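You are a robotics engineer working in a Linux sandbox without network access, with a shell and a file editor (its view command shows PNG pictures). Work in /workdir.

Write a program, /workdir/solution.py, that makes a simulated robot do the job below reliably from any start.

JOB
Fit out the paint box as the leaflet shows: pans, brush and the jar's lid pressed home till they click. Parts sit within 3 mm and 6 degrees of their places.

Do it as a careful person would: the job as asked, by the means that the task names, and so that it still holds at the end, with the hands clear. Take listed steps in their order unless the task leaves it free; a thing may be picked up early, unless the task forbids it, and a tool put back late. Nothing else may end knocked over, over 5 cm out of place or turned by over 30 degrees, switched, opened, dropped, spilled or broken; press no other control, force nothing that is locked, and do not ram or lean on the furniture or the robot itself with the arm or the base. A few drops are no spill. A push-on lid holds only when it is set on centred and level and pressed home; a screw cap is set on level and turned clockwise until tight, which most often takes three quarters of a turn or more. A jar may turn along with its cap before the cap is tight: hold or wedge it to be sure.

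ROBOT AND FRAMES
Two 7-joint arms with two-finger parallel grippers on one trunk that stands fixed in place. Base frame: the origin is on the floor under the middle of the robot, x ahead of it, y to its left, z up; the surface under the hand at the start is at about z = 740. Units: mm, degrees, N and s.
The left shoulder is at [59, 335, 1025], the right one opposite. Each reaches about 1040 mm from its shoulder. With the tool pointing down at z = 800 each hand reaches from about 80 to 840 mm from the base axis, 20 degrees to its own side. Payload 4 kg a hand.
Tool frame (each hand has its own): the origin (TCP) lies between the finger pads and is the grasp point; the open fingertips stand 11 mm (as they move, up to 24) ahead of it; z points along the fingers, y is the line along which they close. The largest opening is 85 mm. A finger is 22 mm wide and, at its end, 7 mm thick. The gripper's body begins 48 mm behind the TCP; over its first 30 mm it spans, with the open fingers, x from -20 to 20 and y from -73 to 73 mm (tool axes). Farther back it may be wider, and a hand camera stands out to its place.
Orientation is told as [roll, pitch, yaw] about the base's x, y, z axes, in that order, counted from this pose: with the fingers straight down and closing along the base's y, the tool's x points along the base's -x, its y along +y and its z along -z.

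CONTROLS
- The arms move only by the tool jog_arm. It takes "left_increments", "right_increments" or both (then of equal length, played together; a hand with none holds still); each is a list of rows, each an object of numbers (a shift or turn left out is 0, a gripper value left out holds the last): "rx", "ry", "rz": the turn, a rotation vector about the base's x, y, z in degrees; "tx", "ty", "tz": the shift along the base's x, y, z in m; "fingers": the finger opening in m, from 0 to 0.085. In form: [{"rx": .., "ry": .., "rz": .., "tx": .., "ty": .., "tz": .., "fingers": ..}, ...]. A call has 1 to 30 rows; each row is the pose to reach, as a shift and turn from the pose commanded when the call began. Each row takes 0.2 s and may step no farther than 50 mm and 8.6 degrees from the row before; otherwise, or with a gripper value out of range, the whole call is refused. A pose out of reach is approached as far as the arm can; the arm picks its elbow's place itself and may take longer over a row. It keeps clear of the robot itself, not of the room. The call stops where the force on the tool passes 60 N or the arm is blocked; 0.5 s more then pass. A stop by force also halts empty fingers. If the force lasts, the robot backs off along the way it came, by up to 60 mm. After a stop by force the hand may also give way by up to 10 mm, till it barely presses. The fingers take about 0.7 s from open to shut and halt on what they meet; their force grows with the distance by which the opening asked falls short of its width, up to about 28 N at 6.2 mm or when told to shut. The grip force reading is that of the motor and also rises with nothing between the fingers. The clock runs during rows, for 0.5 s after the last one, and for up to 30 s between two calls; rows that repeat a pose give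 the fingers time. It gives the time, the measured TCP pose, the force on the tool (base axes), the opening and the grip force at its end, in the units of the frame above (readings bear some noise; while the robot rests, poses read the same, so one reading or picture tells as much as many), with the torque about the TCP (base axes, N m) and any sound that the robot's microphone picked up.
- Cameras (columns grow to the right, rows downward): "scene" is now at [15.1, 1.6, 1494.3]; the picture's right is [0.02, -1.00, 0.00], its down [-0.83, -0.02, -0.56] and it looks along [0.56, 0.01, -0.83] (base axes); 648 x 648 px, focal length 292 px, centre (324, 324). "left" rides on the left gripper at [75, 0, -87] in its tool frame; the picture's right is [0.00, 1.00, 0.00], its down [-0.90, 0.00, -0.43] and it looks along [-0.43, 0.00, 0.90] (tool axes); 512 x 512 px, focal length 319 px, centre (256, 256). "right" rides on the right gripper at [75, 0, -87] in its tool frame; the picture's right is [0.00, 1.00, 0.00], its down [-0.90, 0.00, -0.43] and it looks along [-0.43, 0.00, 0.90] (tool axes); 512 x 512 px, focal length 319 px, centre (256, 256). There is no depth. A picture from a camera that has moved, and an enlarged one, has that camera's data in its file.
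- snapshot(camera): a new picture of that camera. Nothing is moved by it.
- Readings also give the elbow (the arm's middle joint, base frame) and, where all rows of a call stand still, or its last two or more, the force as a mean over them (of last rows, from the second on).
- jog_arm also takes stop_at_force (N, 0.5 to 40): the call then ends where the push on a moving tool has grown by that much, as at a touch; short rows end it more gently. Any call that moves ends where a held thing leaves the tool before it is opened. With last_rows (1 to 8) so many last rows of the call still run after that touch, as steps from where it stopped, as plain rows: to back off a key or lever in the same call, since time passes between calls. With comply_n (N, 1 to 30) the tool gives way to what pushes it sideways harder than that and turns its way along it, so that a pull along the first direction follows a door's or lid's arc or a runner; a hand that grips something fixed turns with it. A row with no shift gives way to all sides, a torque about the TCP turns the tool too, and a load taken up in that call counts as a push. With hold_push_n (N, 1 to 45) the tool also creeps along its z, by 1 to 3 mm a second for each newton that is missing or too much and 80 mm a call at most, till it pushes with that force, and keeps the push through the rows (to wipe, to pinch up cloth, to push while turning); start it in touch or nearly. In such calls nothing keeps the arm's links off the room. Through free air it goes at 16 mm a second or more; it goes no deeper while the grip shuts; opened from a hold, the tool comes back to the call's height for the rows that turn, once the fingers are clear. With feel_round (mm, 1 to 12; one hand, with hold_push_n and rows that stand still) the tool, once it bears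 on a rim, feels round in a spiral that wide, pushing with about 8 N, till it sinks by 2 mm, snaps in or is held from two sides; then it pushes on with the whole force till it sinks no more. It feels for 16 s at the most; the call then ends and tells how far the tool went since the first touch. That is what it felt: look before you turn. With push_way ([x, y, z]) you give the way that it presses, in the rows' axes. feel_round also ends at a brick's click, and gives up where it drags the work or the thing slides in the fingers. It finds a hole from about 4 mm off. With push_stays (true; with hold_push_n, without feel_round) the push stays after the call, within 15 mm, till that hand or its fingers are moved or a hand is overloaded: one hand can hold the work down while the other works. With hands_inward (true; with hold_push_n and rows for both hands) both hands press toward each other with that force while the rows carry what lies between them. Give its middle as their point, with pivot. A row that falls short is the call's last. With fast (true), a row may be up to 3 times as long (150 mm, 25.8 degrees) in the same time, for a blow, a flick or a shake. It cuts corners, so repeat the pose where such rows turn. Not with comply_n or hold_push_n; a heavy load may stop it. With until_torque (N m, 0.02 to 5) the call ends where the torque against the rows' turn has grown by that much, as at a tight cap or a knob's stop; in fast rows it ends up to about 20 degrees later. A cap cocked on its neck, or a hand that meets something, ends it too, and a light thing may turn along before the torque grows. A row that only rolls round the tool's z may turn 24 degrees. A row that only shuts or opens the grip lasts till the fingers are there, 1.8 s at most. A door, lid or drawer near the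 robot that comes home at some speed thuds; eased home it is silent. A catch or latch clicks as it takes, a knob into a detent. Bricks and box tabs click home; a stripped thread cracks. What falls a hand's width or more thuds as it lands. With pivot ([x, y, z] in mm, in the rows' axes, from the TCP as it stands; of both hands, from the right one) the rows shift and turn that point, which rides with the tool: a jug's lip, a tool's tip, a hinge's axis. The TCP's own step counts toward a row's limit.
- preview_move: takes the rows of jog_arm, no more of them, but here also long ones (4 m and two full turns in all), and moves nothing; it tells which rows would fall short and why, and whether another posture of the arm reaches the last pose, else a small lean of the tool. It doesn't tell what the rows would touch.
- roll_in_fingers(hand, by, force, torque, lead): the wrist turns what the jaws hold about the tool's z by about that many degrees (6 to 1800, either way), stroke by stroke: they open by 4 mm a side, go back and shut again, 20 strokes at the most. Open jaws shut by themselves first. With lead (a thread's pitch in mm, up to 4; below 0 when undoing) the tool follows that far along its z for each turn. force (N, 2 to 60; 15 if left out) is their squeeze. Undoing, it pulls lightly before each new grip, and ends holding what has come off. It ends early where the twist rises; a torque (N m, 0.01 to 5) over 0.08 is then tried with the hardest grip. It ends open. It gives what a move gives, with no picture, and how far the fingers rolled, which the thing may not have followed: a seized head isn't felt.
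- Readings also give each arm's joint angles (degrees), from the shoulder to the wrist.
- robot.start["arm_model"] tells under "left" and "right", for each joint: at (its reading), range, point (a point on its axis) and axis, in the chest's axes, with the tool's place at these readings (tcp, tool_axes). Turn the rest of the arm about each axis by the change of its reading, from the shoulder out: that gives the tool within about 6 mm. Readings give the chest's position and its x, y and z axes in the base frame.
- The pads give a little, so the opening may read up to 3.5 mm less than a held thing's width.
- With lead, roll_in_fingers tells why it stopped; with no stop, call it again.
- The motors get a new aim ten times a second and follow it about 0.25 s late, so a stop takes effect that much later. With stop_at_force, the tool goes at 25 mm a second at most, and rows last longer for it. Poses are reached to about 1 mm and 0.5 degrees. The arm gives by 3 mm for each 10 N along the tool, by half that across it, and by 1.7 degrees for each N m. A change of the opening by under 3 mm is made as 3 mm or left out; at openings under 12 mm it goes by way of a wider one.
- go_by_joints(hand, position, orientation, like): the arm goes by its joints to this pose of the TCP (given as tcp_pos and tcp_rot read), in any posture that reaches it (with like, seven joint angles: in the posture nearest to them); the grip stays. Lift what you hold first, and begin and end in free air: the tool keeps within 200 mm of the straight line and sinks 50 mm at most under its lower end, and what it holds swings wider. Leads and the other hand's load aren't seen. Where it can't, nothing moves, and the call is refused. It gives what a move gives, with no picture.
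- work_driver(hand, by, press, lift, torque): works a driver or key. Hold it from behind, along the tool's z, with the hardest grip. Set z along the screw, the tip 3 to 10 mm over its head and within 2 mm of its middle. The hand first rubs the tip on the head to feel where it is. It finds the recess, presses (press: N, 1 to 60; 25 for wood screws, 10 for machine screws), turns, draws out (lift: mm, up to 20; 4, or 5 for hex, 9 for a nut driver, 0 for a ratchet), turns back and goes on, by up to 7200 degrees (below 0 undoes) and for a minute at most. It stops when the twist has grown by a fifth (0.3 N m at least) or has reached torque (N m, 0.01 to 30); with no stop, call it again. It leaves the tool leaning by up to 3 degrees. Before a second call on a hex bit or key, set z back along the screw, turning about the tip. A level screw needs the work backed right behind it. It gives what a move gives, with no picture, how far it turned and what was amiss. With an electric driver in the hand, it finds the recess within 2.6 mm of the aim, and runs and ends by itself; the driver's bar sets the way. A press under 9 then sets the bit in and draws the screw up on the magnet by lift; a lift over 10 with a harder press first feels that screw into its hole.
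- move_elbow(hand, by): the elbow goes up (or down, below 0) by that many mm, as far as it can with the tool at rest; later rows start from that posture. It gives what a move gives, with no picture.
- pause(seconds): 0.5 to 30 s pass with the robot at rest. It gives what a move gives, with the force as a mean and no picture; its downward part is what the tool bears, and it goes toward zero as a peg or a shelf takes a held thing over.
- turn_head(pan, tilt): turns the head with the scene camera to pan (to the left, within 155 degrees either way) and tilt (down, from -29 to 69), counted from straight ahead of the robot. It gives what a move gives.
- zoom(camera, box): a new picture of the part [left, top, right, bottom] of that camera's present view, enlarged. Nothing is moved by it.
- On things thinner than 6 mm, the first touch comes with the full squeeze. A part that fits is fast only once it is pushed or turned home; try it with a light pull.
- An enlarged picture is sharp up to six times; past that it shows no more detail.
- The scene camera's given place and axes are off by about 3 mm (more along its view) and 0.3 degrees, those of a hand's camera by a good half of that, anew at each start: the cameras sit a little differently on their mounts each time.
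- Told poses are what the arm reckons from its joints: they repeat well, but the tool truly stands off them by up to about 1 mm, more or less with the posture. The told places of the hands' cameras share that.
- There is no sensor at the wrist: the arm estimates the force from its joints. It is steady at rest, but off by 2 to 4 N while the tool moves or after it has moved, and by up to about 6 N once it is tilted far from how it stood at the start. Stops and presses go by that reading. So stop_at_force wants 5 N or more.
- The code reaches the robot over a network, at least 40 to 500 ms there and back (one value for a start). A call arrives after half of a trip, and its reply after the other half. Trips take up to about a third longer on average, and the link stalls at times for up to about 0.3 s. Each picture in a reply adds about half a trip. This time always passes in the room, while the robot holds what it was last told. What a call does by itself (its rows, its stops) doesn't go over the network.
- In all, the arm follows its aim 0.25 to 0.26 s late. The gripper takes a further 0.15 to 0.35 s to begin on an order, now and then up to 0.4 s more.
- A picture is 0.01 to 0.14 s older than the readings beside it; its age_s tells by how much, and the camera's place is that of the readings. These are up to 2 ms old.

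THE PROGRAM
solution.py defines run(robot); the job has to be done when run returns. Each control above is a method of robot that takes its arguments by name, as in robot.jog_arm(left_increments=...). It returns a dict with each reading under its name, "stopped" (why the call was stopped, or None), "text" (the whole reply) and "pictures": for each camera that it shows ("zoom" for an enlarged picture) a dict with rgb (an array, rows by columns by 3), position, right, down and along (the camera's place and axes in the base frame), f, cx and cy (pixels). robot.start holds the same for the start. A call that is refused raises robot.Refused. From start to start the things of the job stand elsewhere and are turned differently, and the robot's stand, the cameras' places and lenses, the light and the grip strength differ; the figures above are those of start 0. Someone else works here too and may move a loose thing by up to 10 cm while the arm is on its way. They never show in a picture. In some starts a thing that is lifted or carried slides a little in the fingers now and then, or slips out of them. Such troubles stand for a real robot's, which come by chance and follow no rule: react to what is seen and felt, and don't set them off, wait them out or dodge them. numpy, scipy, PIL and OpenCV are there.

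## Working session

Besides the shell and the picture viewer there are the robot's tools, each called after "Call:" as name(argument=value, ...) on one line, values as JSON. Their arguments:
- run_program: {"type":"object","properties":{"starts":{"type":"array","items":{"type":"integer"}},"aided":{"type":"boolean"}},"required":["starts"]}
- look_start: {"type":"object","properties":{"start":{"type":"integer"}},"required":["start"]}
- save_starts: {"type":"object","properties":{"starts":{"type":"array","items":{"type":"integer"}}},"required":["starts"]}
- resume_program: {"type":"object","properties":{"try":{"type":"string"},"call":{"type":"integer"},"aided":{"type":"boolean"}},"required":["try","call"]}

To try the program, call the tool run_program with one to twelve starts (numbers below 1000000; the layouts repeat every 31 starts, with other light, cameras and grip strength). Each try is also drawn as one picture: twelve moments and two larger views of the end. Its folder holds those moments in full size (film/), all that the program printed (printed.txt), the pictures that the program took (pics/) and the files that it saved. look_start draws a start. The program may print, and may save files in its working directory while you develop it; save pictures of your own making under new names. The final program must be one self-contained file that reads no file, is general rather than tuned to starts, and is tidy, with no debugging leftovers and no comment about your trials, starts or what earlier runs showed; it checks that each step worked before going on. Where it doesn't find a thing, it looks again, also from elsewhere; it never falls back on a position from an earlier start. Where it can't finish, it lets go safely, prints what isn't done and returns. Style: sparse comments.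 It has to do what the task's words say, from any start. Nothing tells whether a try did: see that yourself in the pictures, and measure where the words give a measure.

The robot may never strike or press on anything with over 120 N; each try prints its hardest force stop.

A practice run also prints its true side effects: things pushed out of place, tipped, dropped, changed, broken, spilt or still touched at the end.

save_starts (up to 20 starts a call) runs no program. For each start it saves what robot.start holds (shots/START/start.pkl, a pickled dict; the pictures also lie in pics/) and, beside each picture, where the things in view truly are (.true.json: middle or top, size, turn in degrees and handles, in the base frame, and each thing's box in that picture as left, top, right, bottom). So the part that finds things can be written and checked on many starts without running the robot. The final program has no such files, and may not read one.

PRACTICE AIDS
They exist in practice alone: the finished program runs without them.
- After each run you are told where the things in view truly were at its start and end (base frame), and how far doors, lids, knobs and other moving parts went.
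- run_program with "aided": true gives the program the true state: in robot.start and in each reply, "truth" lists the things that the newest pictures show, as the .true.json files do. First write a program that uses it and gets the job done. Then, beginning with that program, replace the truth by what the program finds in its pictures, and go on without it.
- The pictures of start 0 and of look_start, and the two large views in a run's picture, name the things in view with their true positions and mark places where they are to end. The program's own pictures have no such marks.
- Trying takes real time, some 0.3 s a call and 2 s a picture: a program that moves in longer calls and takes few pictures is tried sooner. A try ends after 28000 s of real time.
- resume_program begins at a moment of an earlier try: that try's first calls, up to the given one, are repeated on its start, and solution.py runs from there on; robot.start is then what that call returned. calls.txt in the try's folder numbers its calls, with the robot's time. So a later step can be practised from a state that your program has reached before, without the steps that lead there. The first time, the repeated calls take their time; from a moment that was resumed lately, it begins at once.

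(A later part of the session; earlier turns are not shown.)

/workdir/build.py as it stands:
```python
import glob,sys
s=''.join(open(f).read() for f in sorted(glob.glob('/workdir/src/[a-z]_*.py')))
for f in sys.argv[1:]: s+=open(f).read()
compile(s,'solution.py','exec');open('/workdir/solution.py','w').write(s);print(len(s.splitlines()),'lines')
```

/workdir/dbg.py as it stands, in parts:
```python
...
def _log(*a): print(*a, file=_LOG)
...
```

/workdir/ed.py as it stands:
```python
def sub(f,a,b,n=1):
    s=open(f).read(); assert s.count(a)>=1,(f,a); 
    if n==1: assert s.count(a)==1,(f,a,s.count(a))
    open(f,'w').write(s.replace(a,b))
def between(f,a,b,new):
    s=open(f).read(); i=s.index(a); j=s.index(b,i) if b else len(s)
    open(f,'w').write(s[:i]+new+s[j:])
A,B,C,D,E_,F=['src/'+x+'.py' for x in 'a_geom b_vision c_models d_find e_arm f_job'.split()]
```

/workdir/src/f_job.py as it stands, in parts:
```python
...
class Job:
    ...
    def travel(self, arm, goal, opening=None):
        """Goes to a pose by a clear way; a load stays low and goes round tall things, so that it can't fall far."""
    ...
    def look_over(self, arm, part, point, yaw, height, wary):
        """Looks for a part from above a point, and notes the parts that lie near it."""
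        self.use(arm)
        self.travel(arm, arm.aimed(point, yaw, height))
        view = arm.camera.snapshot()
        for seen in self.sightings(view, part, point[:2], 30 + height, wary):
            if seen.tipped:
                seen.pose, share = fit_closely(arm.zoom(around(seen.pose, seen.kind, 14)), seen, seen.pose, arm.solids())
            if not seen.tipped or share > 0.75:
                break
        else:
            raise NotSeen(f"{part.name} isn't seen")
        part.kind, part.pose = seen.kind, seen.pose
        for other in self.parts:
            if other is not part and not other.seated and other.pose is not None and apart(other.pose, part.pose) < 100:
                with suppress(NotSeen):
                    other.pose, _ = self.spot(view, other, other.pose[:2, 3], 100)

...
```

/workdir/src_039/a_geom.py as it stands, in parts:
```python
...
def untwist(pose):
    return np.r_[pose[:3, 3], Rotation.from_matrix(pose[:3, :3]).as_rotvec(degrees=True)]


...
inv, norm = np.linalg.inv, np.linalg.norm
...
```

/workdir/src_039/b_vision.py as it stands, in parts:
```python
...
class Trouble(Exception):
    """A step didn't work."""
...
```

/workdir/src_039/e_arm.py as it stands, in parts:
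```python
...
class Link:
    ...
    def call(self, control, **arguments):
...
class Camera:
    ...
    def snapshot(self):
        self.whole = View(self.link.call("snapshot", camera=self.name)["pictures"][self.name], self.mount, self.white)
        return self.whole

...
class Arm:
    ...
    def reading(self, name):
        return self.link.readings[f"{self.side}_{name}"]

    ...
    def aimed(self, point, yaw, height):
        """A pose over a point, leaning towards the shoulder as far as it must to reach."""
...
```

```bash
cd /workdir && cat tip.py | cut -c1-220; python3 - <<'E'
from PIL import Image, ImageDraw
import glob,os,json
d='/workdir/runs/040_start207/pics/'
fs=sorted(glob.glob(d+'*.png'))
fs=[f for f in fs if 140<int(os.path.basename(f)[:3])<215][:16]
n=8;S=170
W=Image.new('RGB',(n*S,S*((len(fs)+n-1)//n)))
for k,f in enumerate(fs):
    a=Image.open(f).convert('RGB').resize((S,S)); ImageDraw.Draw(a).text((2,2),os.path.basename(f)[:-4],fill=(255,255,0)); W.paste(a,(k%n*S,k//n*S))
W.save('/workdir/v/m207.png')
E
```

```text
# ---- practice only: tip parts over before they are fitted
import random as _rd
_fit_in = Job.fit_in; _tipped = set(); _gave = set()
def _blind(self, part, pick):
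    self.use(pick.arm); self.travel(pick.arm, part.pose @ pick.grip.pose @ shift(z=STANDOFF), pick.opening); self.take(part, pick)
def _tip(self, part, how, inbox, R):
    self.approach(part)
    part.kind = replace(PAN, quarters=2 if how == "over" else 1)
    for _ in range(3):
        pick = self.plan(part); _blind(self, part, pick)
        if pick.spot is None: self.stand_up(pick.arm, part); break
        self.set_down(pick.arm, pick.spot)
    arm = pick.arm
    part.kind = PAN_UPSIDE_DOWN if how == "over" else PAN_ON_SIDE
    part.pose = part.pose @ turn(z=180)
    self.look_closely(arm, part)
    solids = self.obstacles(part)
    for _, arm, grip in self.picks(part.pose, [g for g in grips(part.kind) if g.cost == 0]):
        if op := self.opening_for(part.pose @ grip.pose, grip, solids): break
    _blind(self, part, Pick(arm, grip, op))
    for _ in range(200):
        x, y = (R.uniform(-70, 70), R.uniform(-135, 135)) if inbox else (R.uniform(-170, 130), R.uniform(-330, 330))
        goal = self.box @ shift(x, y, part.kind.height) @ turn(z=R.uniform(0, 360))
        skin = np.concatenate([s.skin(5) for s in part.solids(goal)])
        if not inbox and clearance(skin, self.fixtures() + self.others(part)) < 3: continue
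        z = next(z for z in range(2, 80) if clearance(skin + (0, 0, z), solids) > 2)
        hand = shift(z=z) @ goal @ inv(arm.load)
        if arm.strain(hand @ shift(z=20)) < 4 and clearance(apply(hand, hand_points(grip.width + 14)), solids) > 2: break
    self.travel(arm, shift(z=20) @ hand); arm.move(hand)
    _log("DROP", part.name, how, "box" if inbox else "board", untwist(shift(z=z) @ goal))
    self.let_go(arm, 14)
    part.kind = PAN; part.astray = True; part.pose = shift(R.uniform(-25, 25), R.uniform(-25, 25)) @ part.pose
def _dfit(self, part):
    if part.name in _gave or part.kind not in PAN_LIES: return
    R = _rd.Random(hash((tuple(np.round(self.arms[0].camera.whole.eye, 1)), len(_tipped))))
    if part.name not in _tipped and part.kind is PAN:
        _tipped.add(part.name); self.link.latched = False
        how = ["over", "side", "side"][len(_tipped) % 3]
        if TIP(part):
            try: _tip(self, part, how, R.random() < INBOX, R)
            except Trouble as e:
                print("TIP FAILED", part.name, e); _log("TIP FAILED", e)
                with suppress(Trouble): self.recover()
                part.kind = PAN; part.astray = True
    try: _fit_in(self, part)
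    except Trouble as e: print("GAVE UP", e); _log("GAVE UP", part.name); _gave.add(part.name); part.pose = None
Job.fit_in = _dfit
TIP, INBOX = (lambda part: True), 0.4
_locate = Job.locate
def _dlocate(self, part):
    try: return _locate(self, part)
    except NotSeen: print("GAVE UP (lost)", part.name); _log("GAVE UP lost", part.name); _gave.add(part.name); part.seated = "lost"; part.pose = None; raise
Job.locate = _dlocate
Job.inspect = lambda self: None
Job.undone = lambda self: []
```

View /workdir/v/m207.png

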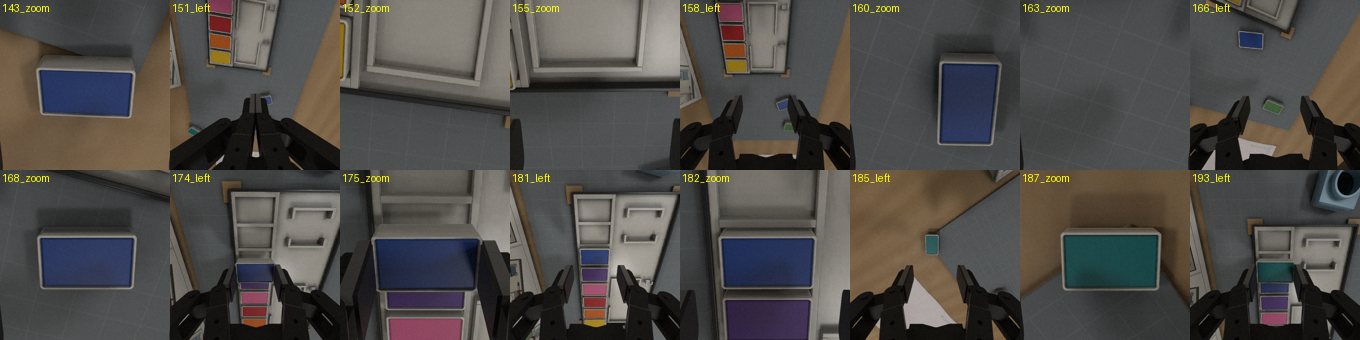

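```bash
cd /workdir && export OMP_NUM_THREADS=1 && python3 - <<'E'
from ed import *
sub(F,'''        self.travel(arm, arm.aimed(point, yaw, height))
        view = arm.camera.snapshot()
''','''        self.travel(arm, arm.aimed(point, yaw, height), 85 if part.astray else None)
        view = arm.camera.snapshot()
''')
E
cat > early.py <<'E'

# ---- practice only: odd pans are tipped, even ones fall early on their way
TIP, INBOX = (lambda part: int(part.name[-1]) % 2 == 1), 0.6
_dropped = set(); _insert = Job.insert; _jog = Arm.jog; _want = [None]; _RR = _rd.Random()
def _dinsert(self, arm, part):
    _want[0] = part if part.name not in _dropped and not TIP(part) else None
    try: return _insert(self, arm, part)
    finally: _want[0] = None
def _djog(self, poses, opening=None, **o):
    part = _want[0]
    if part is not None and self.held is part and not o and len(poses) > 6:
        _dropped.add(part.name); _want[0] = None
        _RR.seed(int(abs(self.camera.whole.eye[0]) * 1000))
        k = _RR.randint(1, max(1, len(poses) // 2)); end = _RR.randint(min(k + 3, len(poses)), len(poses))
        start, rows = self.pose, []
        for i, pose in enumerate(poses[:k + 1] + [poses[k]] * 3 + poses[k + 1:end]):
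            step = np.r_[(pose - start)[:3, 3] / 1000, untwist(pose @ inv(start))[3:]]
            rows.append(dict(zip(("tx", "ty", "tz", "rx", "ry", "rz"), step.tolist())))
            if i >= k: rows[-1]["fingers"] = (self.reading("opening") + 14) / 1000 if i < k + 5 else 0
        _log("DROP", part.name, "early", untwist(poses[k] @ self.load)[:3], "believed", untwist(poses[end - 1] @ self.load)[:3])
        self.link.call("jog_arm", **{f"{self.side}_increments": rows[:30]})
        self.held.pose, self.held.astray, self.held = self.pose @ self.load, True, None
        raise Trouble("test drop")
    return _jog(self, poses, opening, **o)
Job.insert, Arm.jog = _dinsert, _djog
E
python3 build.py dbg.py tip.py early.py
```

```text
1693 lines
```

Call:
run_program(starts=[1,8,21,25], aided=true)

```text
start 1: the program ran to its end; ended at 2613 s after 742 calls; force stops 0; side effects: none; picture: runs/042_start1/film.png
truly, at the start (base frame, mm): mixing dish middle [726.0, -340.0, 754.0], turned 160.0 degrees; water jar middle [617.0, -246.0, 765.0], turned 12.0 degrees; paint pan middle [750.0, 35.0, 753.0], turned 3.0 degrees; paint pan middle [723.0, 137.0, 753.0], turned 33.0 degrees; paint pan middle [524.0, 9.0, 753.0], turned -24.0 degrees; paint pan middle [746.0, 311.0, 753.0], turned 171.0 degrees; paint pan middle [670.0, 346.0, 752.0], turned 50.0 degrees; paint pan middle [485.0, 144.0, 753.0], turned -105.0 degrees; paint pan middle [718.0, 223.0, 753.0], turned -83.0 degrees; paint pan middle [491.0, 204.0, 753.0], turned 3.0 degrees; jar lid middle [600.0, -303.0, 752.0], turned -84.0 degrees; travel brush middle [537.0, -300.0, 758.0], turned -90.0 degrees; paint parts board middle [623.0, -40.0, 749.0], turned -90.0 degrees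; teal stitched napkin middle [586.0, 552.0, 741.0], its own corners [[718.0, 431.0, 741.0], [709.0, 675.0, 742.0], [462.0, 668.0, 741.0], [471.0, 424.0, 743.0]], 100% lying open; paint box middle [643.0, -40.0, 753.0], turned -90.0 degrees
truly, at the end (base frame, mm): mixing dish middle [726.0, -340.0, 754.0], turned 160.0 degrees; water jar middle [617.0, -246.0, 765.0], turned 12.0 degrees; paint pan middle [686.0, 77.0, 757.0], turned 90.0 degrees; paint pan middle [686.0, 44.0, 757.0], turned 90.0 degrees; paint pan middle [517.0, -1.0, 753.0], turned 135.0 degrees; paint pan middle [686.0, -22.0, 757.0], turned 90.0 degrees; paint pan middle [686.0, -55.0, 757.0], turned -90.0 degrees; paint pan middle [686.0, -88.0, 757.0], turned -90.0 degrees; paint pan middle [686.0, -121.0, 757.0], turned -90.0 degrees; paint pan middle [686.0, -154.0, 757.0], turned -90.0 degrees; jar lid middle [600.0, -303.0, 752.0], turned -84.0 degrees; travel brush middle [538.0, -300.0, 758.0], turned -90.0 degrees; teal stitched napkin middle [586.0, 552.0, 741.0], its own corners [[718.0, 431.0, 741.0], [709.0, 675.0, 742.0], [462.0, 668.0, 741.0], [471.0, 424.0, 743.0]], 100% lying open
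pan 2: test drop
pan 3: pan 3 isn't where it was
pan 3: pan 3 isn't between the fingers as it should be
pan 3: pan 3 isn't between the fingers as it should be
pan 3: pan 3 isn't between the fingers as it should be
pan 3: pan 3 isn't between the fingers as it should be
pan 3: pan 3 isn't between the fingers as it should be
pan 3: pan 3 isn't between the fingers as it should be
GAVE UP pan 3 can't be fitted
pan 4: test drop
pan 6: test drop
pan 8: test drop
The paint box is fitted out.
calls 742 t 2613.0

start 8: the program ran to its end; ended at 1359 s after 513 calls; force stops 0; side effects: none; picture: runs/042_start8/film.png
truly, at the start (base frame, mm): mixing dish middle [732.0, -215.0, 754.0], turned 89.0 degrees; water jar middle [643.0, -198.0, 765.0], turned 166.0 degrees; paint pan middle [755.0, 189.0, 753.0], turned 157.0 degrees; paint pan middle [759.0, 85.0, 753.0], turned 147.0 degrees; paint pan middle [538.0, -43.0, 753.0], turned -6.0 degrees; paint pan middle [724.0, 373.0, 753.0], turned 83.0 degrees; paint pan middle [467.0, 167.0, 753.0], turned 41.0 degrees; paint pan middle [578.0, 316.0, 753.0], turned -157.0 degrees; paint pan middle [756.0, 303.0, 753.0], turned 57.0 degrees; paint pan middle [465.0, 264.0, 753.0], turned -52.0 degrees; jar lid middle [588.0, -363.0, 752.0], turned 69.0 degrees; travel brush middle [537.0, -250.0, 758.0], turned -90.0 degrees; paint parts board middle [623.0, 10.0, 749.0], turned -90.0 degrees; paint box middle [643.0, 10.0, 753.0], turned -90.0 degrees; paint box leaflet middle [900.0, 19.0, 873.0], turned -91.0 degrees
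truly, at the end (base frame, mm): mixing dish middle [732.0, -215.0, 754.0], turned 89.0 degrees; water jar middle [643.0, -198.0, 765.0], turned 166.0 degrees; paint pan middle [684.0, 125.0, 757.0], turned 90.0 degrees; paint pan middle [684.0, 92.0, 757.0], turned 90.0 degrees; paint pan middle [685.0, 59.0, 757.0], turned -90.0 degrees; paint pan middle [685.0, 26.0, 757.0], turned 90.0 degrees; paint pan middle [685.0, -7.0, 757.0], turned 90.0 degrees; paint pan middle [685.0, -40.0, 757.0], turned 90.0 degrees; paint pan middle [685.0, -73.0, 757.0], turned 90.0 degrees; paint pan middle [685.0, -106.0, 757.0], turned -90.0 degrees; jar lid middle [588.0, -363.0, 752.0], turned 69.0 degrees; travel brush middle [537.0, -250.0, 758.0], turned -90.0 degrees; teal stitched napkin middle [586.0, 602.0, 741.0], its own corners [[718.0, 481.0, 741.0], [709.0, 725.0, 742.0], [462.0, 718.0, 741.0], [471.0, 474.0, 743.0]], 100% lying open
pan 2: test drop
pan 4: test drop
pan 6: test drop
pan 8: test drop
The paint box is fitted out.
calls 513 t 1358.4

start 21: the program ran to its end; ended at 2432 s after 827 calls; force stops 0; side effects: none; picture: runs/042_start21/film.png
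truly, at the start (base frame, mm): mixing dish middle [798.0, -250.0, 752.0], turned 76.0 degrees; water jar middle [614.0, -119.0, 765.0], turned -11.0 degrees; paint pan middle [634.0, 245.0, 753.0], turned 43.0 degrees; paint pan middle [765.0, 167.0, 753.0], turned -168.0 degrees; paint pan middle [524.0, 169.0, 753.0], turned -42.0 degrees; paint pan middle [790.0, 352.0, 752.0], turned -101.0 degrees; paint pan middle [502.0, 233.0, 753.0], turned 121.0 degrees; paint pan middle [486.0, 453.0, 751.0], turned 110.0 degrees; paint pan middle [768.0, 434.0, 753.0], turned 55.0 degrees; paint pan middle [541.0, 365.0, 753.0], turned 84.0 degrees; jar lid middle [644.0, -302.0, 752.0], turned -97.0 degrees; travel brush middle [537.0, -200.0, 758.0], turned -90.0 degrees; paint parts board middle [623.0, 60.0, 749.0], turned -90.0 degrees; paint box middle [643.0, 60.0, 753.0], turned -90.0 degrees
truly, at the end (base frame, mm): mixing dish middle [798.0, -250.0, 752.0], turned 76.0 degrees; water jar middle [614.0, -119.0, 765.0], turned -11.0 degrees; paint pan middle [686.0, 175.0, 757.0], turned 90.0 degrees; paint pan middle [686.0, 142.0, 757.0], turned 90.0 degrees; paint pan middle [515.0, -1.0, 753.0], turned 136.0 degrees; paint pan middle [686.0, 76.0, 757.0], turned 90.0 degrees; paint pan middle [686.0, 43.0, 757.0], turned 90.0 degrees; paint pan middle [686.0, 10.0, 757.0], turned 90.0 degrees; paint pan middle [686.0, -23.0, 757.0], turned -90.0 degrees; paint pan middle [685.0, -56.0, 757.0], turned 90.0 degrees; jar lid middle [644.0, -302.0, 752.0], turned -97.0 degrees; travel brush middle [538.0, -200.0, 758.0], turned -90.0 degrees; teal stitched napkin middle [586.0, 652.0, 741.0], its own corners [[718.0, 531.0, 741.0], [709.0, 775.0, 742.0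], [462.0, 768.0, 741.0], [471.0, 524.0, 743.0]], 100% lying open
pan 2: test drop
pan 3: pan 3 isn't between the fingers as it should be
pan 3: pan 3 isn't between the fingers as it should be
pan 3: pan 3 isn't between the fingers as it should be
pan 3: pan 3 isn't between the fingers as it should be
pan 3: pan 3 isn't between the fingers as it should be
pan 3: pan 3 isn't between the fingers as it should be
pan 3: pan 3 isn't between the fingers as it should be
pan 3: pan 3 isn't between the fingers as it should be
GAVE UP pan 3 can't be fitted
pan 4: test drop
pan 5: pan 5 isn't between the fingers as it should be
pan 6: test drop
pan 8: test drop
The paint box is fitted out.
calls 827 t 2431.9

start 25: the program ran to its end; ended at 1026 s after 469 calls; force stops 0; side effects: none; picture: runs/042_start25/film.png
truly, at the start (base frame, mm): mixing dish middle [768.0, -245.0, 754.0], turned -94.0 degrees; water jar middle [659.0, -205.0, 765.0], turned -138.0 degrees; paint pan middle [674.0, 198.0, 753.0], turned 47.0 degrees; paint pan middle [768.0, 211.0, 753.0], turned -96.0 degrees; paint pan middle [537.0, 329.0, 753.0], turned -50.0 degrees; paint pan middle [773.0, 360.0, 753.0], turned 137.0 degrees; paint pan middle [533.0, 444.0, 747.0], turned 79.0 degrees; paint pan middle [690.0, 422.0, 747.0], turned 168.0 degrees; paint pan middle [850.0, 341.0, 750.0], turned 11.0 degrees; paint pan middle [541.0, 392.0, 753.0], turned 115.0 degrees; jar lid middle [695.0, -317.0, 752.0], turned -43.0 degrees; travel brush middle [587.0, -250.0, 758.0], turned -90.0 degrees; teal stitched napkin middle [636.0, 602.0, 741.0], its own corners [[768.0, 480.0, 741.0], [759.0, 724.0, 742.0], [513.0, 718.0, 741.0], [521.0, 474.0, 743.0]], 100%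 lying open; paint parts board middle [673.0, 10.0, 749.0], turned -90.0 degrees; paint box middle [693.0, 10.0, 753.0], turned -90.0 degrees
truly, at the end (base frame, mm): mixing dish middle [768.0, -245.0, 754.0], turned -94.0 degrees; water jar middle [659.0, -205.0, 765.0], turned -138.0 degrees; paint pan middle [736.0, 126.0, 757.0], turned 90.0 degrees; paint pan middle [736.0, 93.0, 757.0], turned -90.0 degrees; paint pan middle [736.0, 60.0, 757.0], turned -90.0 degrees; paint pan middle [736.0, 27.0, 757.0], turned 90.0 degrees; paint pan middle [736.0, -6.0, 757.0], turned -90.0 degrees; paint pan middle [736.0, -39.0, 757.0], turned 90.0 degrees; paint pan middle [736.0, -72.0, 757.0], turned -90.0 degrees; paint pan middle [736.0, -105.0, 757.0], turned 90.0 degrees; jar lid middle [695.0, -317.0, 752.0], turned -43.0 degrees; travel brush middle [588.0, -250.0, 758.0], turned -90.0 degrees; teal stitched napkin middle [636.0, 602.0, 741.0], its own corners [[768.0, 480.0, 741.0], [759.0, 724.0, 742.0], [513.0, 718.0, 741.0], [521.0, 474.0, 743.0]], 100% lying open
pan 4: test drop
pan 6: test drop
pan 8: test drop
The paint box is fitted out.
calls 469 t 1025.7
```

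```bash
cd /workdir && for r in 042_start1 042_start21; do echo == $r; awk '/^DROP pan 3/{f=1} /^GAVE UP/{f=0} f' runs/$r/log.txt | grep -E "^DROP|fit_closely|find_outline pan|  plan|^survey|^take|^set_down|^stand|!! pan 3 isn't [bw]|find_part pan 3" | grep -v "None q" | sed -E 's/  */ /g; s/([0-9]\.[0-9])[0-9]/\1/g; s/ err \[.*//; s/tcp \[[^]]*\]//' | cut -c1-150 | awk '/fit_closely/{split($0,a," q"); if (a[2]+0<0.7) next} {print}' | head -34; done
```

```text
== 042_start1
DROP pan 3 over box [575.4 -62.5 770.9 0.0 -0. 87.2]
 find_part pan 3 [ 821.0 -132.9 759.1 0. 0. 89.6] s0.1 0.6s
 plan right lean 16.0  w45 op61 yaw -180 spot [ 514.2 -0.1 -179.9] 1.1s
 approach !! pan 3 isn't where it was
 find_part pan 3 T28 [ 861.7 -288.6 778.9 0. 0. 133.1 ] s0.3 0.5s
 find_part pan 3 T28 [814.7 -93.7 766.9 0. 0. -51.8] s0.3 1.1s
 find_part pan 3 T14 [812.8 62.2 759.0 0. 0. 80.3] s0.2 0.7s
survey []
 find_part pan 3 T28 [805. -10.2 779.0 0. 0. -77.4] s0.3 0.6s
 find_part pan 3 T14 [810.0 50.6 765.0 0. 0. 110.8] s0.2 0.8s
 find_part pan 3 T28 [572.9 -62.2 778.9 -0. -0. -91.7 ] s0.2 0.6s
 find_part pan 3 T28 [ 593.8 -291.0 772.9 0. 0. 149.4 ] s0.2 0.7s
 find_part pan 3 T14 [ 602.2 -306.7 753.0 0. 0. 149.7 ] s0.2 0.8s
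 find_part pan 3 T28 [ 808.2 -13.7 778.9 -0. -0. -113.8] s0.3 0.6s
 find_part pan 3 T14 [ 602.5 -311.1 752.9 0. 0. 60.0] s0.2 0.6s
 find_part pan 3 T28 [ 816.0 -242.7 779.2 0. 0. 175.1 ] s0.3 0.7s
 find_part pan 3 T14 [ 600.1 -308.3 752.9 0. 0. 30.8] s0.2 0.8s
 find_part pan 3 T28 [ 864.8 -291.0 778.9 0. 0. 133.6] s0.2 0.4s
 fit_closely pan 3 T14 [ 689.9 -150.3 770.2 -2.4 -2.6 0.9] q0.8 truth [580.0, -63.0, 761.0] y178.0 t161
 find_outline pan 3 T14 [ 689.9 -150.3 770.2 -2.4 -2.6 0.9] 6.8s
 fit_closely pan 3 T14 [ 689.9 -151.2 769.0 1.0 0.5 -0.2] q0.7 truth [580.0, -63.0, 761.0] y178.0 t161
 find_part pan 3 T28 [ 809.8 -236.3 779.1 0. 0. 143.2 ] s0.4 0.7s
 find_part pan 3 T14 [813.9 64.3 764.9 0. 0. 77.6] s0.2 0.6s
 fit_closely pan 3 T28 [698.2 4.8 784.4 -11.3 17.0 8.5] q0.8 truth [685.0, 42.0, 757.0] y90.0 t0
 find_outline pan 3 T28 [698.2 4.8 784.4 -11.3 17.0 8.5] 7.8s
 fit_closely pan 3 T14 [ 693.8 -121.8 784.4 -1.6 -11.9 0.2] q0.9 truth [580.0, -63.0, 761.0] y178.0 t161
 find_outline pan 3 T14 [ 693.8 -121.8 784.4 -1.6 -11.9 0.2] 5.1s
 fit_closely pan 3 T14 [ 697.0 -121.7 783.4 -1.5 5.6 0.1 ] q0.7 truth [580.0, -63.0, 761.0] y178.0 t161
 plan right lean 4.0  w28 op44 yaw -180 spot [514.2 -0.1 45.0] 0.4s
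 fit_closely pan 3 T14 [ 696.4 -121.9 775.2 -0.3 0.5 0. ] q0.7 truth [580.0, -63.0, 761.0] y178.0 t161
 plan right lean 0.0  w28 op44 yaw -180 spot [514.2 -0.1 45.0] 0.3s
take ['pan 3', '']
 take !! pan 3 isn't between the fingers as it should be
 find_part pan 3 T28 [ 605.1 -285.7 766.9 0. 0. -46.9] s0.3 0.6s
== 042_start21
DROP pan 3 over box [628.3 170.7 772.9 -0.0 0.0 130.5]
 find_part pan 3 T28 [ 785.3 129.6 767.0 -0. -0. -132.3] s0.1 0.6s
 find_part pan 3 T28 [788.0 190.6 779. 0. 0. 90.4] s0.1 0.9s
survey []
 find_part pan 3 T28 [ 805.7 79.2 779. -0. -0. -108.2] s0.2 0.7s
 find_part pan 3 T28 [812.4 227.4 779.5 -0. -0. -99.5] s0.2 0.8s
 find_part pan 3 T28 [ 648.6 -294.8 778.9 0. 0. -27.6] s0.2 1.1s
 find_part pan 3 T14 [ 647.5 -305.0 752.9 0. 0. 148.8 ] s0.2 0.7s
 find_part pan 3 T28 [ 646.9 -298.7 779.0 -0. -0. -121.5] s0.2 0.8s
 find_part pan 3 T14 [ 644.5 -303.6 752.9 0. 0. 78.4] s0.3 0.7s
 find_part pan 3 T28 [ 655.9 -297.9 779.0 -0. -0. -125.3] s0.2 0.8s
 find_part pan 3 T14 [ 646.9 -304.3 752.7 0. 0. 31.0] s0.2 0.9s
 find_part pan 3 T28 [789.0 122.4 767.0 0. 0. 65.0] s0.2 0.4s
 fit_closely pan 3 T14 [676.4 83.4 780.2 1.5 -4.1 0.8] q0.7 truth [686.0, 143.0, 757.0] y90.0 t0
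 find_outline pan 3 T14 [676.4 83.4 780.2 1.5 -4.1 0.8] 6.1s
 fit_closely pan 3 T14 [677.3 83.5 780.1 0.3 -0.1 -0.2] q0.7 truth [686.0, 143.0, 757.0] y90.0 t0
 fit_closely pan 3 T14 [689.2 52.8 782.0 -2.8 0.0 -0.1] q0.9 truth [686.0, 143.0, 757.0] y90.0 t0
 find_outline pan 3 T14 [689.2 52.8 782.0 -2.8 0.0 -0.1] 10.7s
 fit_closely pan 3 T14 [689.2 53.2 782.8 -4.2 1.8 -0.7] q0.7 truth [686.0, 143.0, 757.0] y90.0 t0
 plan left lean 0.0  w45 op61 yaw 89 spot [514.4 -0.5 45.2] 0.8s
 fit_closely pan 3 T14 [688.3 44.7 779.3 -29.5 4.3 2.3 ] q0.7 truth [686.0, 143.0, 757.0] y90.0 t0
 plan left lean 0.0  w45 op61 yaw 92 spot [514.4 -0.5 45.2] 0.4s
 fit_closely pan 3 T14 [690.1 49.2 783.6 -9.8 1.9 -0.1] q0.7 truth [686.0, 143.0, 757.0] y90.0 t0
 plan left lean 0.0  w45 op61 yaw 90 spot [514.4 -0.5 45.2] 0.4s
take ['pan 3', '']
 take !! pan 3 isn't between the fingers as it should be
 find_part pan 3 T28 [ 805.9 81.3 779.1 -0. -0. -110.4] s0.3 0.6s
 fit_closely pan 3 T28 [685.4 98.1 785.7 -2.0 -8.4 -4.6] q0.8 truth [686.0, 143.0, 757.0] y90.0 t0
 find_outline pan 3 T28 [685.4 98.1 785.7 -2.0 -8.4 -4.6] 5.8s
 fit_closely pan 3 T28 [687.0 100.3 785.5 1.8 3.4 1.4] q0.7 truth [686.0, 143.0, 757.0] y90.0 t0
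 fit_closely pan 3 T14 [686.2 69.7 787.9 -29.9 0.2 -0.1] q0.8 truth [686.0, 143.0, 757.0] y90.0 t0
 find_outline pan 3 T14 [686.2 69.7 787.9 -29.9 0.2 -0.1] 6.2s
 fit_closely pan 3 T14 [686.7 71. 783.8 -27.2 1.6 0.7] q0.7 truth [686.0, 143.0, 757.0] y90.0 t0
 plan left lean 0.0  w45 op61 yaw 91 spot [514.4 -0.5 45.2] 0.6s
```

```bash
cd /workdir && export OMP_NUM_THREADS=1 && sed -n '/^def fit_tipped/,/^def fit_part/p' src/d_find.py; grep -n -A22 "def outlines" src/b_vision.py; for r in 042_start1 042_start21; do awk '/^DROP pan 3/{f=1} /^GAVE UP/{f=0} f' runs/$r/log.txt | grep -E "fit_closely|^set_down" | tail -3 | sed -E 's/  */ /g' | cut -c1-150; done; grep -h "^DROP" runs/042_*/log.txt | grep -v early | cut -c1-30 | tr '\n' ';'
```

```text
def fit_tipped(view, part, pose, blockers, sigma):
    kind, paint = part.kind, np.empty((0, 5, 3))
    if kind is PAN_ON_SIDE:
        pose = pose @ turn(z=180 * (apply(inv(pose), view.eye)[1] < 0))
        if coloured(view, pose, 6, -14):
            paint = carried(tinted(PAN, part.hue)[PAN_PAINT], shift(0, 7, -14) @ turn(x=-90))
        else:
            pose = pose @ turn(z=180)
    edges = paint if len(paint) else silhouette(view, pose, kind.body)
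    pose = pose @ twist(EdgeScan(view, edges, pose, (), blockers, 16).search(kind.search)[0])
    pose, _ = refine(view, edges, pose, sigma, (), blockers, spans=(2.5, 1.5, 1))
    edges = np.concatenate([paint, silhouette(view, pose, kind.body)])
    pose, share = refine(view, edges, pose, sigma, (), blockers, spans=(0.4, 0.4, 0.3))
    body = apply(pose, kind.body)
    if (coloured(view, pose, 0, 0) or not view.inside(view.project(body)).all()
            or not TABLE_Z - 4 < body[:, 2].min() < BOARD_Z + 24 or tilt_of(pose) > 45):
        raise NotSeen("that is no tipped pan")
    return pose, share if len(paint) else share ** 2  # a bare silhouette is easily mistaken


def fit_part(view, part, guess, blockers, sigma):
 fit_closely pan 3 T14 [582.96 -63.78 768.92 15.68 14.56 87. ] q0.97 truth [580.0, -63.0, 761.0] y178.0 t161 err [ 0.64 -0.65 1.31] 0.1s
 fit_closely pan 3 T14 [581.91 -62.79 768.48 14.85 14.9 87.13] q0.95 truth [580.0, -63.0, 761.0] y178.0 t161 err [-0.37 0.25 0.87] 0.1s
set_down ['right', '']
 fit_closely pan 3 T14 [698.44 -53.45 784.09 1.95 1.41 -0.71] q0.84 truth [686.0, 143.0, 757.0] y90.0 t0 err [ 12.27 -196.21 20.1 ] 3.4s
 fit_closely pan 3 T14 [697.12 -55.7 779.81 12.28 0.14 -0.48] q0.69 truth [686.0, 143.0, 757.0] y90.0 t0 err [ 11.11 -197.22 15.97] 2.9s
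 fit_closely pan 3 T14 [ 688.82 -53.33 781.92 1.27 3.75 -179.77] q0.80 truth [686.0, 143.0, 757.0] y90.0 t0 err [ 2.92 -196.03 17.93] 2.8s
DROP pan 1 side box [582.55 -9;DROP pan 3 over box [575.43 -6;DROP pan 5 side board [511.98 ;DROP pan 7 side box [663.35  -;DROP pan 1 side box [679.25 12;DROP pan 3 over box [628.32 17;DROP pan 5 side box [663.42 12;DROP pan 7 side board [677.22 ;DROP pan 1 side board [581.09 ;DROP pan 3 over board [566.53 ;DROP pan 5 side board [585.28 ;DROP pan 7 side board [599.47 ;DROP pan 1 side board [724.63 ;DROP pan 3 over box [691.52  3;DROP pan 5 side box [ 639.34  ;DROP pan 7 side box [665.59  9;
```

```bash
cd /workdir; ls; wc -l src/*.py; cat build.py; cat ed.py
```

```text
a1.py
a2.py
a3.py
a4.py
b1.py
b2.py
b3.py
base.py
boxfits.pkl
brushrec.pkl
build.py
calbox.py
calpart.py
collect.py
data.py
dbg.py
dev.py
dr.sh
drop.py
drop2.py
drops.pkl
dump.py
early.py
ed.py
ends.py
far.py
final_022.py
final_037.py
final_040.py
fitbox.py
lay.py
lg.sh
mont.py
o0.txt
o1.txt
pics
q.pkl
rec.py
runs
scan.py
shots
skew.py
slips.py
sm.sh
solution.py
src
src_019
src_022
src_024
src_026
src_031
src_032
src_035
src_039
start0
surveys.pkl
t1.py
t10.py
t11.py
t12.py
t13.py
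t14.py
t15.py
t16.py
t17.py
t18.py
t19.py
t2.py
t20.py
t21.py
t22.py
t23.py
t24.py
t3.py
t4.py
t5.py
t6.py
t7.py
t8.py
t9.py
tab.py
tip.py
tri.py
v
x1.py
  108 src/a_geom.py
  170 src/b_vision.py
  184 src/c_models.py
  243 src/d_find.py
  206 src/e_arm.py
  619 src/f_job.py
 1530 total
import glob,sys
s=''.join(open(f).read() for f in sorted(glob.glob('/workdir/src/[a-z]_*.py')))
for f in sys.argv[1:]: s+=open(f).read()
compile(s,'solution.py','exec');open('/workdir/solution.py','w').write(s);print(len(s.splitlines()),'lines')
def sub(f,a,b,n=1):
    s=open(f).read(); assert s.count(a)>=1,(f,a); 
    if n==1: assert s.count(a)==1,(f,a,s.count(a))
    open(f,'w').write(s.replace(a,b))
def between(f,a,b,new):
    s=open(f).read(); i=s.index(a); j=s.index(b,i) if b else len(s)
    open(f,'w').write(s[:i]+new+s[j:])
A,B,C,D,E_,F=['src/'+x+'.py' for x in 'a_geom b_vision c_models d_find e_arm f_job'.split()]
```

```bash
cd /workdir; cat src/a_*.py src/b_*.py
```

```text
"""Fits out the paint box as its leaflet shows. Lengths are in mm, angles in degrees."""
import itertools
import math
from contextlib import suppress
from dataclasses import dataclass, replace
from functools import cache, cached_property

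import cv2
import numpy as np
from scipy import ndimage
from scipy.optimize import least_squares
from scipy.spatial.transform import Rotation


# ---------------------------------------------------------------- geometry

def shift(x=0.0, y=0.0, z=0.0):
    pose = np.eye(4)
    pose[:3, 3] = x, y, z
    return pose


def twist(v):
    """The pose for a shift v[:3] and a rotation vector v[3:]."""
    pose = shift(*v[:3])
    pose[:3, :3] = Rotation.from_rotvec(v[3:], degrees=True).as_matrix()
    return pose


def untwist(pose):
    return np.r_[pose[:3, 3], Rotation.from_matrix(pose[:3, :3]).as_rotvec(degrees=True)]


def turn(x=0.0, y=0.0, z=0.0):
    return twist([0, 0, 0, x, y, z])


def apply(pose, points):
    return np.asarray(points, float) @ pose[:3, :3].T + pose[:3, 3]


def yaw_of(pose):
    return math.degrees(math.atan2(pose[1, 0] - pose[0, 1], pose[0, 0] + pose[1, 1]))


def tilt_of(pose):
    return math.degrees(math.acos(min(1.0, pose[2, 2])))


def level(pose):
    return shift(*pose[:3, 3]) @ turn(z=yaw_of(pose))


def wrap(angle, period=360):
    return (angle + period / 2) % period - period / 2


def apart(a, b):
    return norm(a[:2, 3] - b[:2, 3])


inv, norm = np.linalg.inv, np.linalg.norm


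@dataclass
class Solid:
    """A cuboid that spans low to high in the frame of pose."""
    pose: np.ndarray
    low: tuple
    high: tuple

    def moved(self, pose):
        return Solid(pose @ self.pose, self.low, self.high)

    @cached_property
    def bounds(self):
        corners = apply(self.pose, list(itertools.product(*zip(self.low, self.high))))
        return corners.min(0), corners.max(0)

    def skin(self, gap):
        axes = [np.linspace(a, b, math.ceil((b - a) / gap) + 1) for a, b in zip(self.low, self.high)]
        points = np.stack(np.meshgrid(*axes), -1).reshape(-1, 3)
        return apply(self.pose, points[((points == self.low) | (points == self.high)).any(1)])

    def distance(self, points):
        local = apply(inv(self.pose), points)
        out = np.maximum(self.low - local, local - self.high)
        return norm(out.clip(0), axis=-1) + out.max(-1).clip(None, 0)

    def hides(self, points, eye, margin):
        back = inv(self.pose)
        local = apply(back, points)
        way = apply(back, eye) - local + 1e-9
        a, b = (np.subtract(self.low, margin) - local) / way, (np.add(self.high, margin) - local) / way
        return np.minimum(a, b).max(1).clip(0) < np.maximum(a, b).min(1).clip(None, 1)


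def cuboid(xs, ys, zs):
    low, high = zip(sorted(xs), sorted(ys), sorted(zs))
    return Solid(np.eye(4), low, high)


def clearance(points, solids, enough=20.0):
    low, high, least = points.min(0) - enough, points.max(0) + enough, enough
    for solid in solids:
        if (solid.bounds[0] < high).all() and (solid.bounds[1] > low).all():
            least = min(least, solid.distance(points).min())
    return least


# ---------------------------------------------------------------- pictures and edge fitting

class Trouble(Exception):
    """A step didn't work."""


class NotSeen(Trouble):
    """A thing doesn't show in a picture."""


class Lost(Trouble):
    """A part doesn't show from anywhere."""


class View:
    def __init__(self, picture, mount=np.eye(4), white=1.0):
        self.rgb = (picture["rgb"] / white).astype(np.float32)
        self.told = shift(*picture["position"])
        axes = np.column_stack([picture[k] for k in ("right", "down", "along")])
        self.told[:3, :3] = Rotation.from_matrix(axes).as_matrix()
        self.pose = self.told @ mount
        self.eye = self.pose[:3, 3]
        self.f, self.centre = picture["f"], np.array([picture["cx"], picture["cy"]]) - 0.5

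    def project(self, points):
        local = apply(inv(self.pose), points)
        return local[..., :2] / local[..., 2:].clip(1) * self.f + self.centre

    def inside(self, pixels, margin=2):
        return ((pixels > margin) & (pixels < len(self.rgb) - 1 - margin)).all(-1)

    def sample(self, pixels):
        x, y = np.float32(pixels[..., 0]), np.float32(pixels[..., 1])
        return cv2.remap(self.rgb, x, y, cv2.INTER_LINEAR, borderMode=cv2.BORDER_REPLICATE)


GREY, BLUE, PAINT = (1 / 3, 1 / 3, 1 / 3), (0, 0, 1), (0, 0, 0)
UP = (0, 0, 1)
ANY = (0, 0, 0)


def edge(a, b, faces=UP, inner=ANY, tint=GREY, gap=1.5):
    """Samples of a straight edge, as rows of point, direction, faces, inner and tint.

    The edge shows where the direction `faces` points to the camera. Its signal is tint . rgb,
    which is higher on the side of `inner`, or changes either way if that is ANY.
    """
    a, b = np.array(a, float), np.array(b, float)
    count = max(2, int(norm(b - a) / gap))
    return np.array([[a + (b - a) * t, (b - a) / norm(b - a), faces, inner, tint]
                     for t in (np.arange(count) + 0.5) / count])


def ring(radius, z, y=0.0, faces=None, sign=0, tint=GREY, count=60):
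    rows = []
    for a in np.arange(count) * 2 * math.pi / count:
        out = np.array([math.cos(a), math.sin(a), 0])
        rows.append([radius * out + (0, y, z), np.cross(UP, out), UP if faces is None else faces * out,
                     -sign * out, tint])
    return np.array(rows)


def outline(hx, hy, z, faces=None, sign=0, tint=GREY, corner=3.0, gap=1.5):
    """The four sides of a rectangle; faces is 1 or -1 for sides that show from without or within."""
    rows = []
    for out, far, half in (((1, 0, 0), hx, hy), ((-1, 0, 0), hx, hy), ((0, 1, 0), hy, hx), ((0, -1, 0), hy, hx)):
        out = np.array(out, float)
        middle, along = far * out + (0, 0, z), np.cross(UP, out) * (half - corner)
        rows.append(edge(middle - along, middle + along, UP if faces is None else faces * out, -sign * out, tint, gap))
    return np.concatenate(rows)


def rounded(hx, hy, z, radius):
    """Points round the corners of a level rectangle."""
    angles = np.radians(np.arange(7.5, 360, 15))
    out = np.column_stack([np.cos(angles), np.sin(angles), 0 * angles])
    return np.sign(out) * (hx - radius, hy - radius, 0) + radius * out + (0, 0, z)


def silhouette(view, pose, body):
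    """The edges that bound a convex body, given by its points, in a picture."""
    hull = body[cv2.convexHull(np.float32(view.project(apply(pose, body))), returnPoints=False).ravel()]
    return np.concatenate([edge(a, b, apply(inv(pose), view.eye)) for a, b in zip(hull, np.roll(hull, 1, 0))
                           if norm(b - a) > 5])


def carried(edges, pose):
    edges = edges.copy()
    edges[:, :4] = edges[:, :4] @ pose[:3, :3].T
    edges[:, 0] += pose[:3, 3]
    return edges


class EdgeScan:
    """The picture's gradients across those edges of a model that show at a pose."""

    def __init__(self, view, edges, pose, solids, blockers, span):
        eye = apply(inv(pose), view.eye)
        edges = edges[((eye - edges[:, 0]) * edges[:, 2]).sum(1) > 0]
        edges = edges[view.inside(view.project(apply(pose, edges[:, 0])), 4)]
        for solid in solids:
            edges = edges[~solid.hides(edges[:, 0], eye, -0.3)]
        for solid in blockers:
            edges = edges[~solid.hides(apply(pose, edges[:, 0]), view.eye, 1.5)]
        if len(edges) < 20:
            raise NotSeen("too few edges show")
        self.points, along, _, inner, tint = edges.transpose(1, 0, 2)
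        self.pixels = view.project(apply(pose, self.points))

        def motion(step):
            return view.project(apply(pose, self.points + step)) - self.pixels

        tangent = motion(0.1 * along)
        tangent /= norm(tangent, axis=1, keepdims=True)
        self.normal = tangent[:, ::-1] * (1, -1)
        self.jacobian = np.column_stack([(motion(apply(twist(0.01 * e), self.points) - self.points) * self.normal).sum(1)
                                         for e in np.eye(6)]) * 100
        self.scale = view.f / np.median(norm(self.points - eye, axis=1))
        self.offsets = np.arange(-(reach := math.ceil(span * self.scale) + 4), reach + 0.1, 0.5)
        line = self.pixels[:, None] + self.normal[:, None] * self.offsets[:, None]
        rgb = sum(view.sample(line + k * tangent[:, None]) for k in (-1.5, 0, 1.5)) / 3
        slope = 2 * ndimage.gaussian_filter1d((rgb * tint[:, None]).sum(2), 2, order=1, mode="nearest")
        slope /= ndimage.uniform_filter1d(rgb.mean(2), 17) + 15
        sign = np.sign((motion(0.1 * inner) * self.normal).sum(1))[:, None] * inner.any(1)[:, None]
        self.slope = np.where(sign == 0, abs(slope), (sign * slope).clip(0))

    def search(self, steps):
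        """The twist among steps that lays most of the model on edges, and its score."""
        some = np.linspace(0, len(self.slope) - 1, min(160, len(self.slope))).astype(int)
        strength = self.slope[some] / (self.slope[some] + 0.03)
        strength = ndimage.maximum_filter1d(strength, 1 + 2 * round(0.8 * self.scale))
        scores = np.zeros(len(steps))
        for row, jacobian in zip(strength, self.jacobian[some]):
            scores += row.take((steps @ (2 * jacobian) + (0.5 - 2 * self.offsets[0])).astype(int), mode="clip")
        return steps[scores.argmax()], scores.max() / len(some)

    def nearest(self, width):
        """Each sample's offset to the likeliest edge within about width pixels, and its weight."""
        left, mid, right = self.slope[:, :-2], self.slope[:, 1:-1], self.slope[:, 2:]
        likely = (mid > left) * (mid >= right) * mid / (mid + 0.1) * np.exp(-0.5 * (self.offsets[1:-1] / width) ** 2)
        rows, best = np.arange(len(mid)), likely.argmax(1)
        a, b, c = left[rows, best], mid[rows, best], right[rows, best]
        offset = self.offsets[best + 1] + (0.25 * (a - c) / (a - 2 * b + c - 1e-9)).clip(-0.5, 0.5)
        return offset, (likely.max(1) > 1e-3) * b ** 2 / (b ** 2 + 0.015 ** 2)


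def grid(*reaches):
    """Twists on a grid, from (reach, step) for each of the six freedoms or 0 for a fixed one."""
    axes = [np.arange(-r[0], r[0] + 1e-6, r[1]) if r else [0.0] for r in reaches]
    return np.stack(np.meshgrid(*axes), -1).reshape(-1, 6)


def refine(view, edges, pose, sigma, solids=(), blockers=(), prior=None, spans=(1.5, 1.0, 0.6, 0.4, 0.3)):
    """Fits a model's edges to a picture; gives the pose and the share of them that were found."""
    prior = pose if prior is None else prior
    stiffness = np.diag(1 / np.square(sigma))
    for span in spans:
        scan = EdgeScan(view, edges, pose, solids, blockers, 2 * span)
        width = max(span * scan.scale, 1.2)
        offset, weight = scan.nearest(width)
        away, step = untwist(inv(prior) @ pose), np.zeros(6)
        for soft in np.geomspace(2 * width, max(0.7, 0.4 * width), 6):
            w = weight / (1 + ((offset - scan.jacobian @ step) / soft) ** 2) ** 2 * min(1, 60 / len(weight))
            a = scan.jacobian.T * w
            step = np.linalg.solve(a @ scan.jacobian + stiffness, a @ offset - stiffness @ away)
        pose = pose @ twist(step)
    miss = (offset - scan.jacobian @ step) / max(0.9, 0.22 * scan.scale)
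    return pose, np.mean((weight > 0.3) / (1 + miss ** 4))
```

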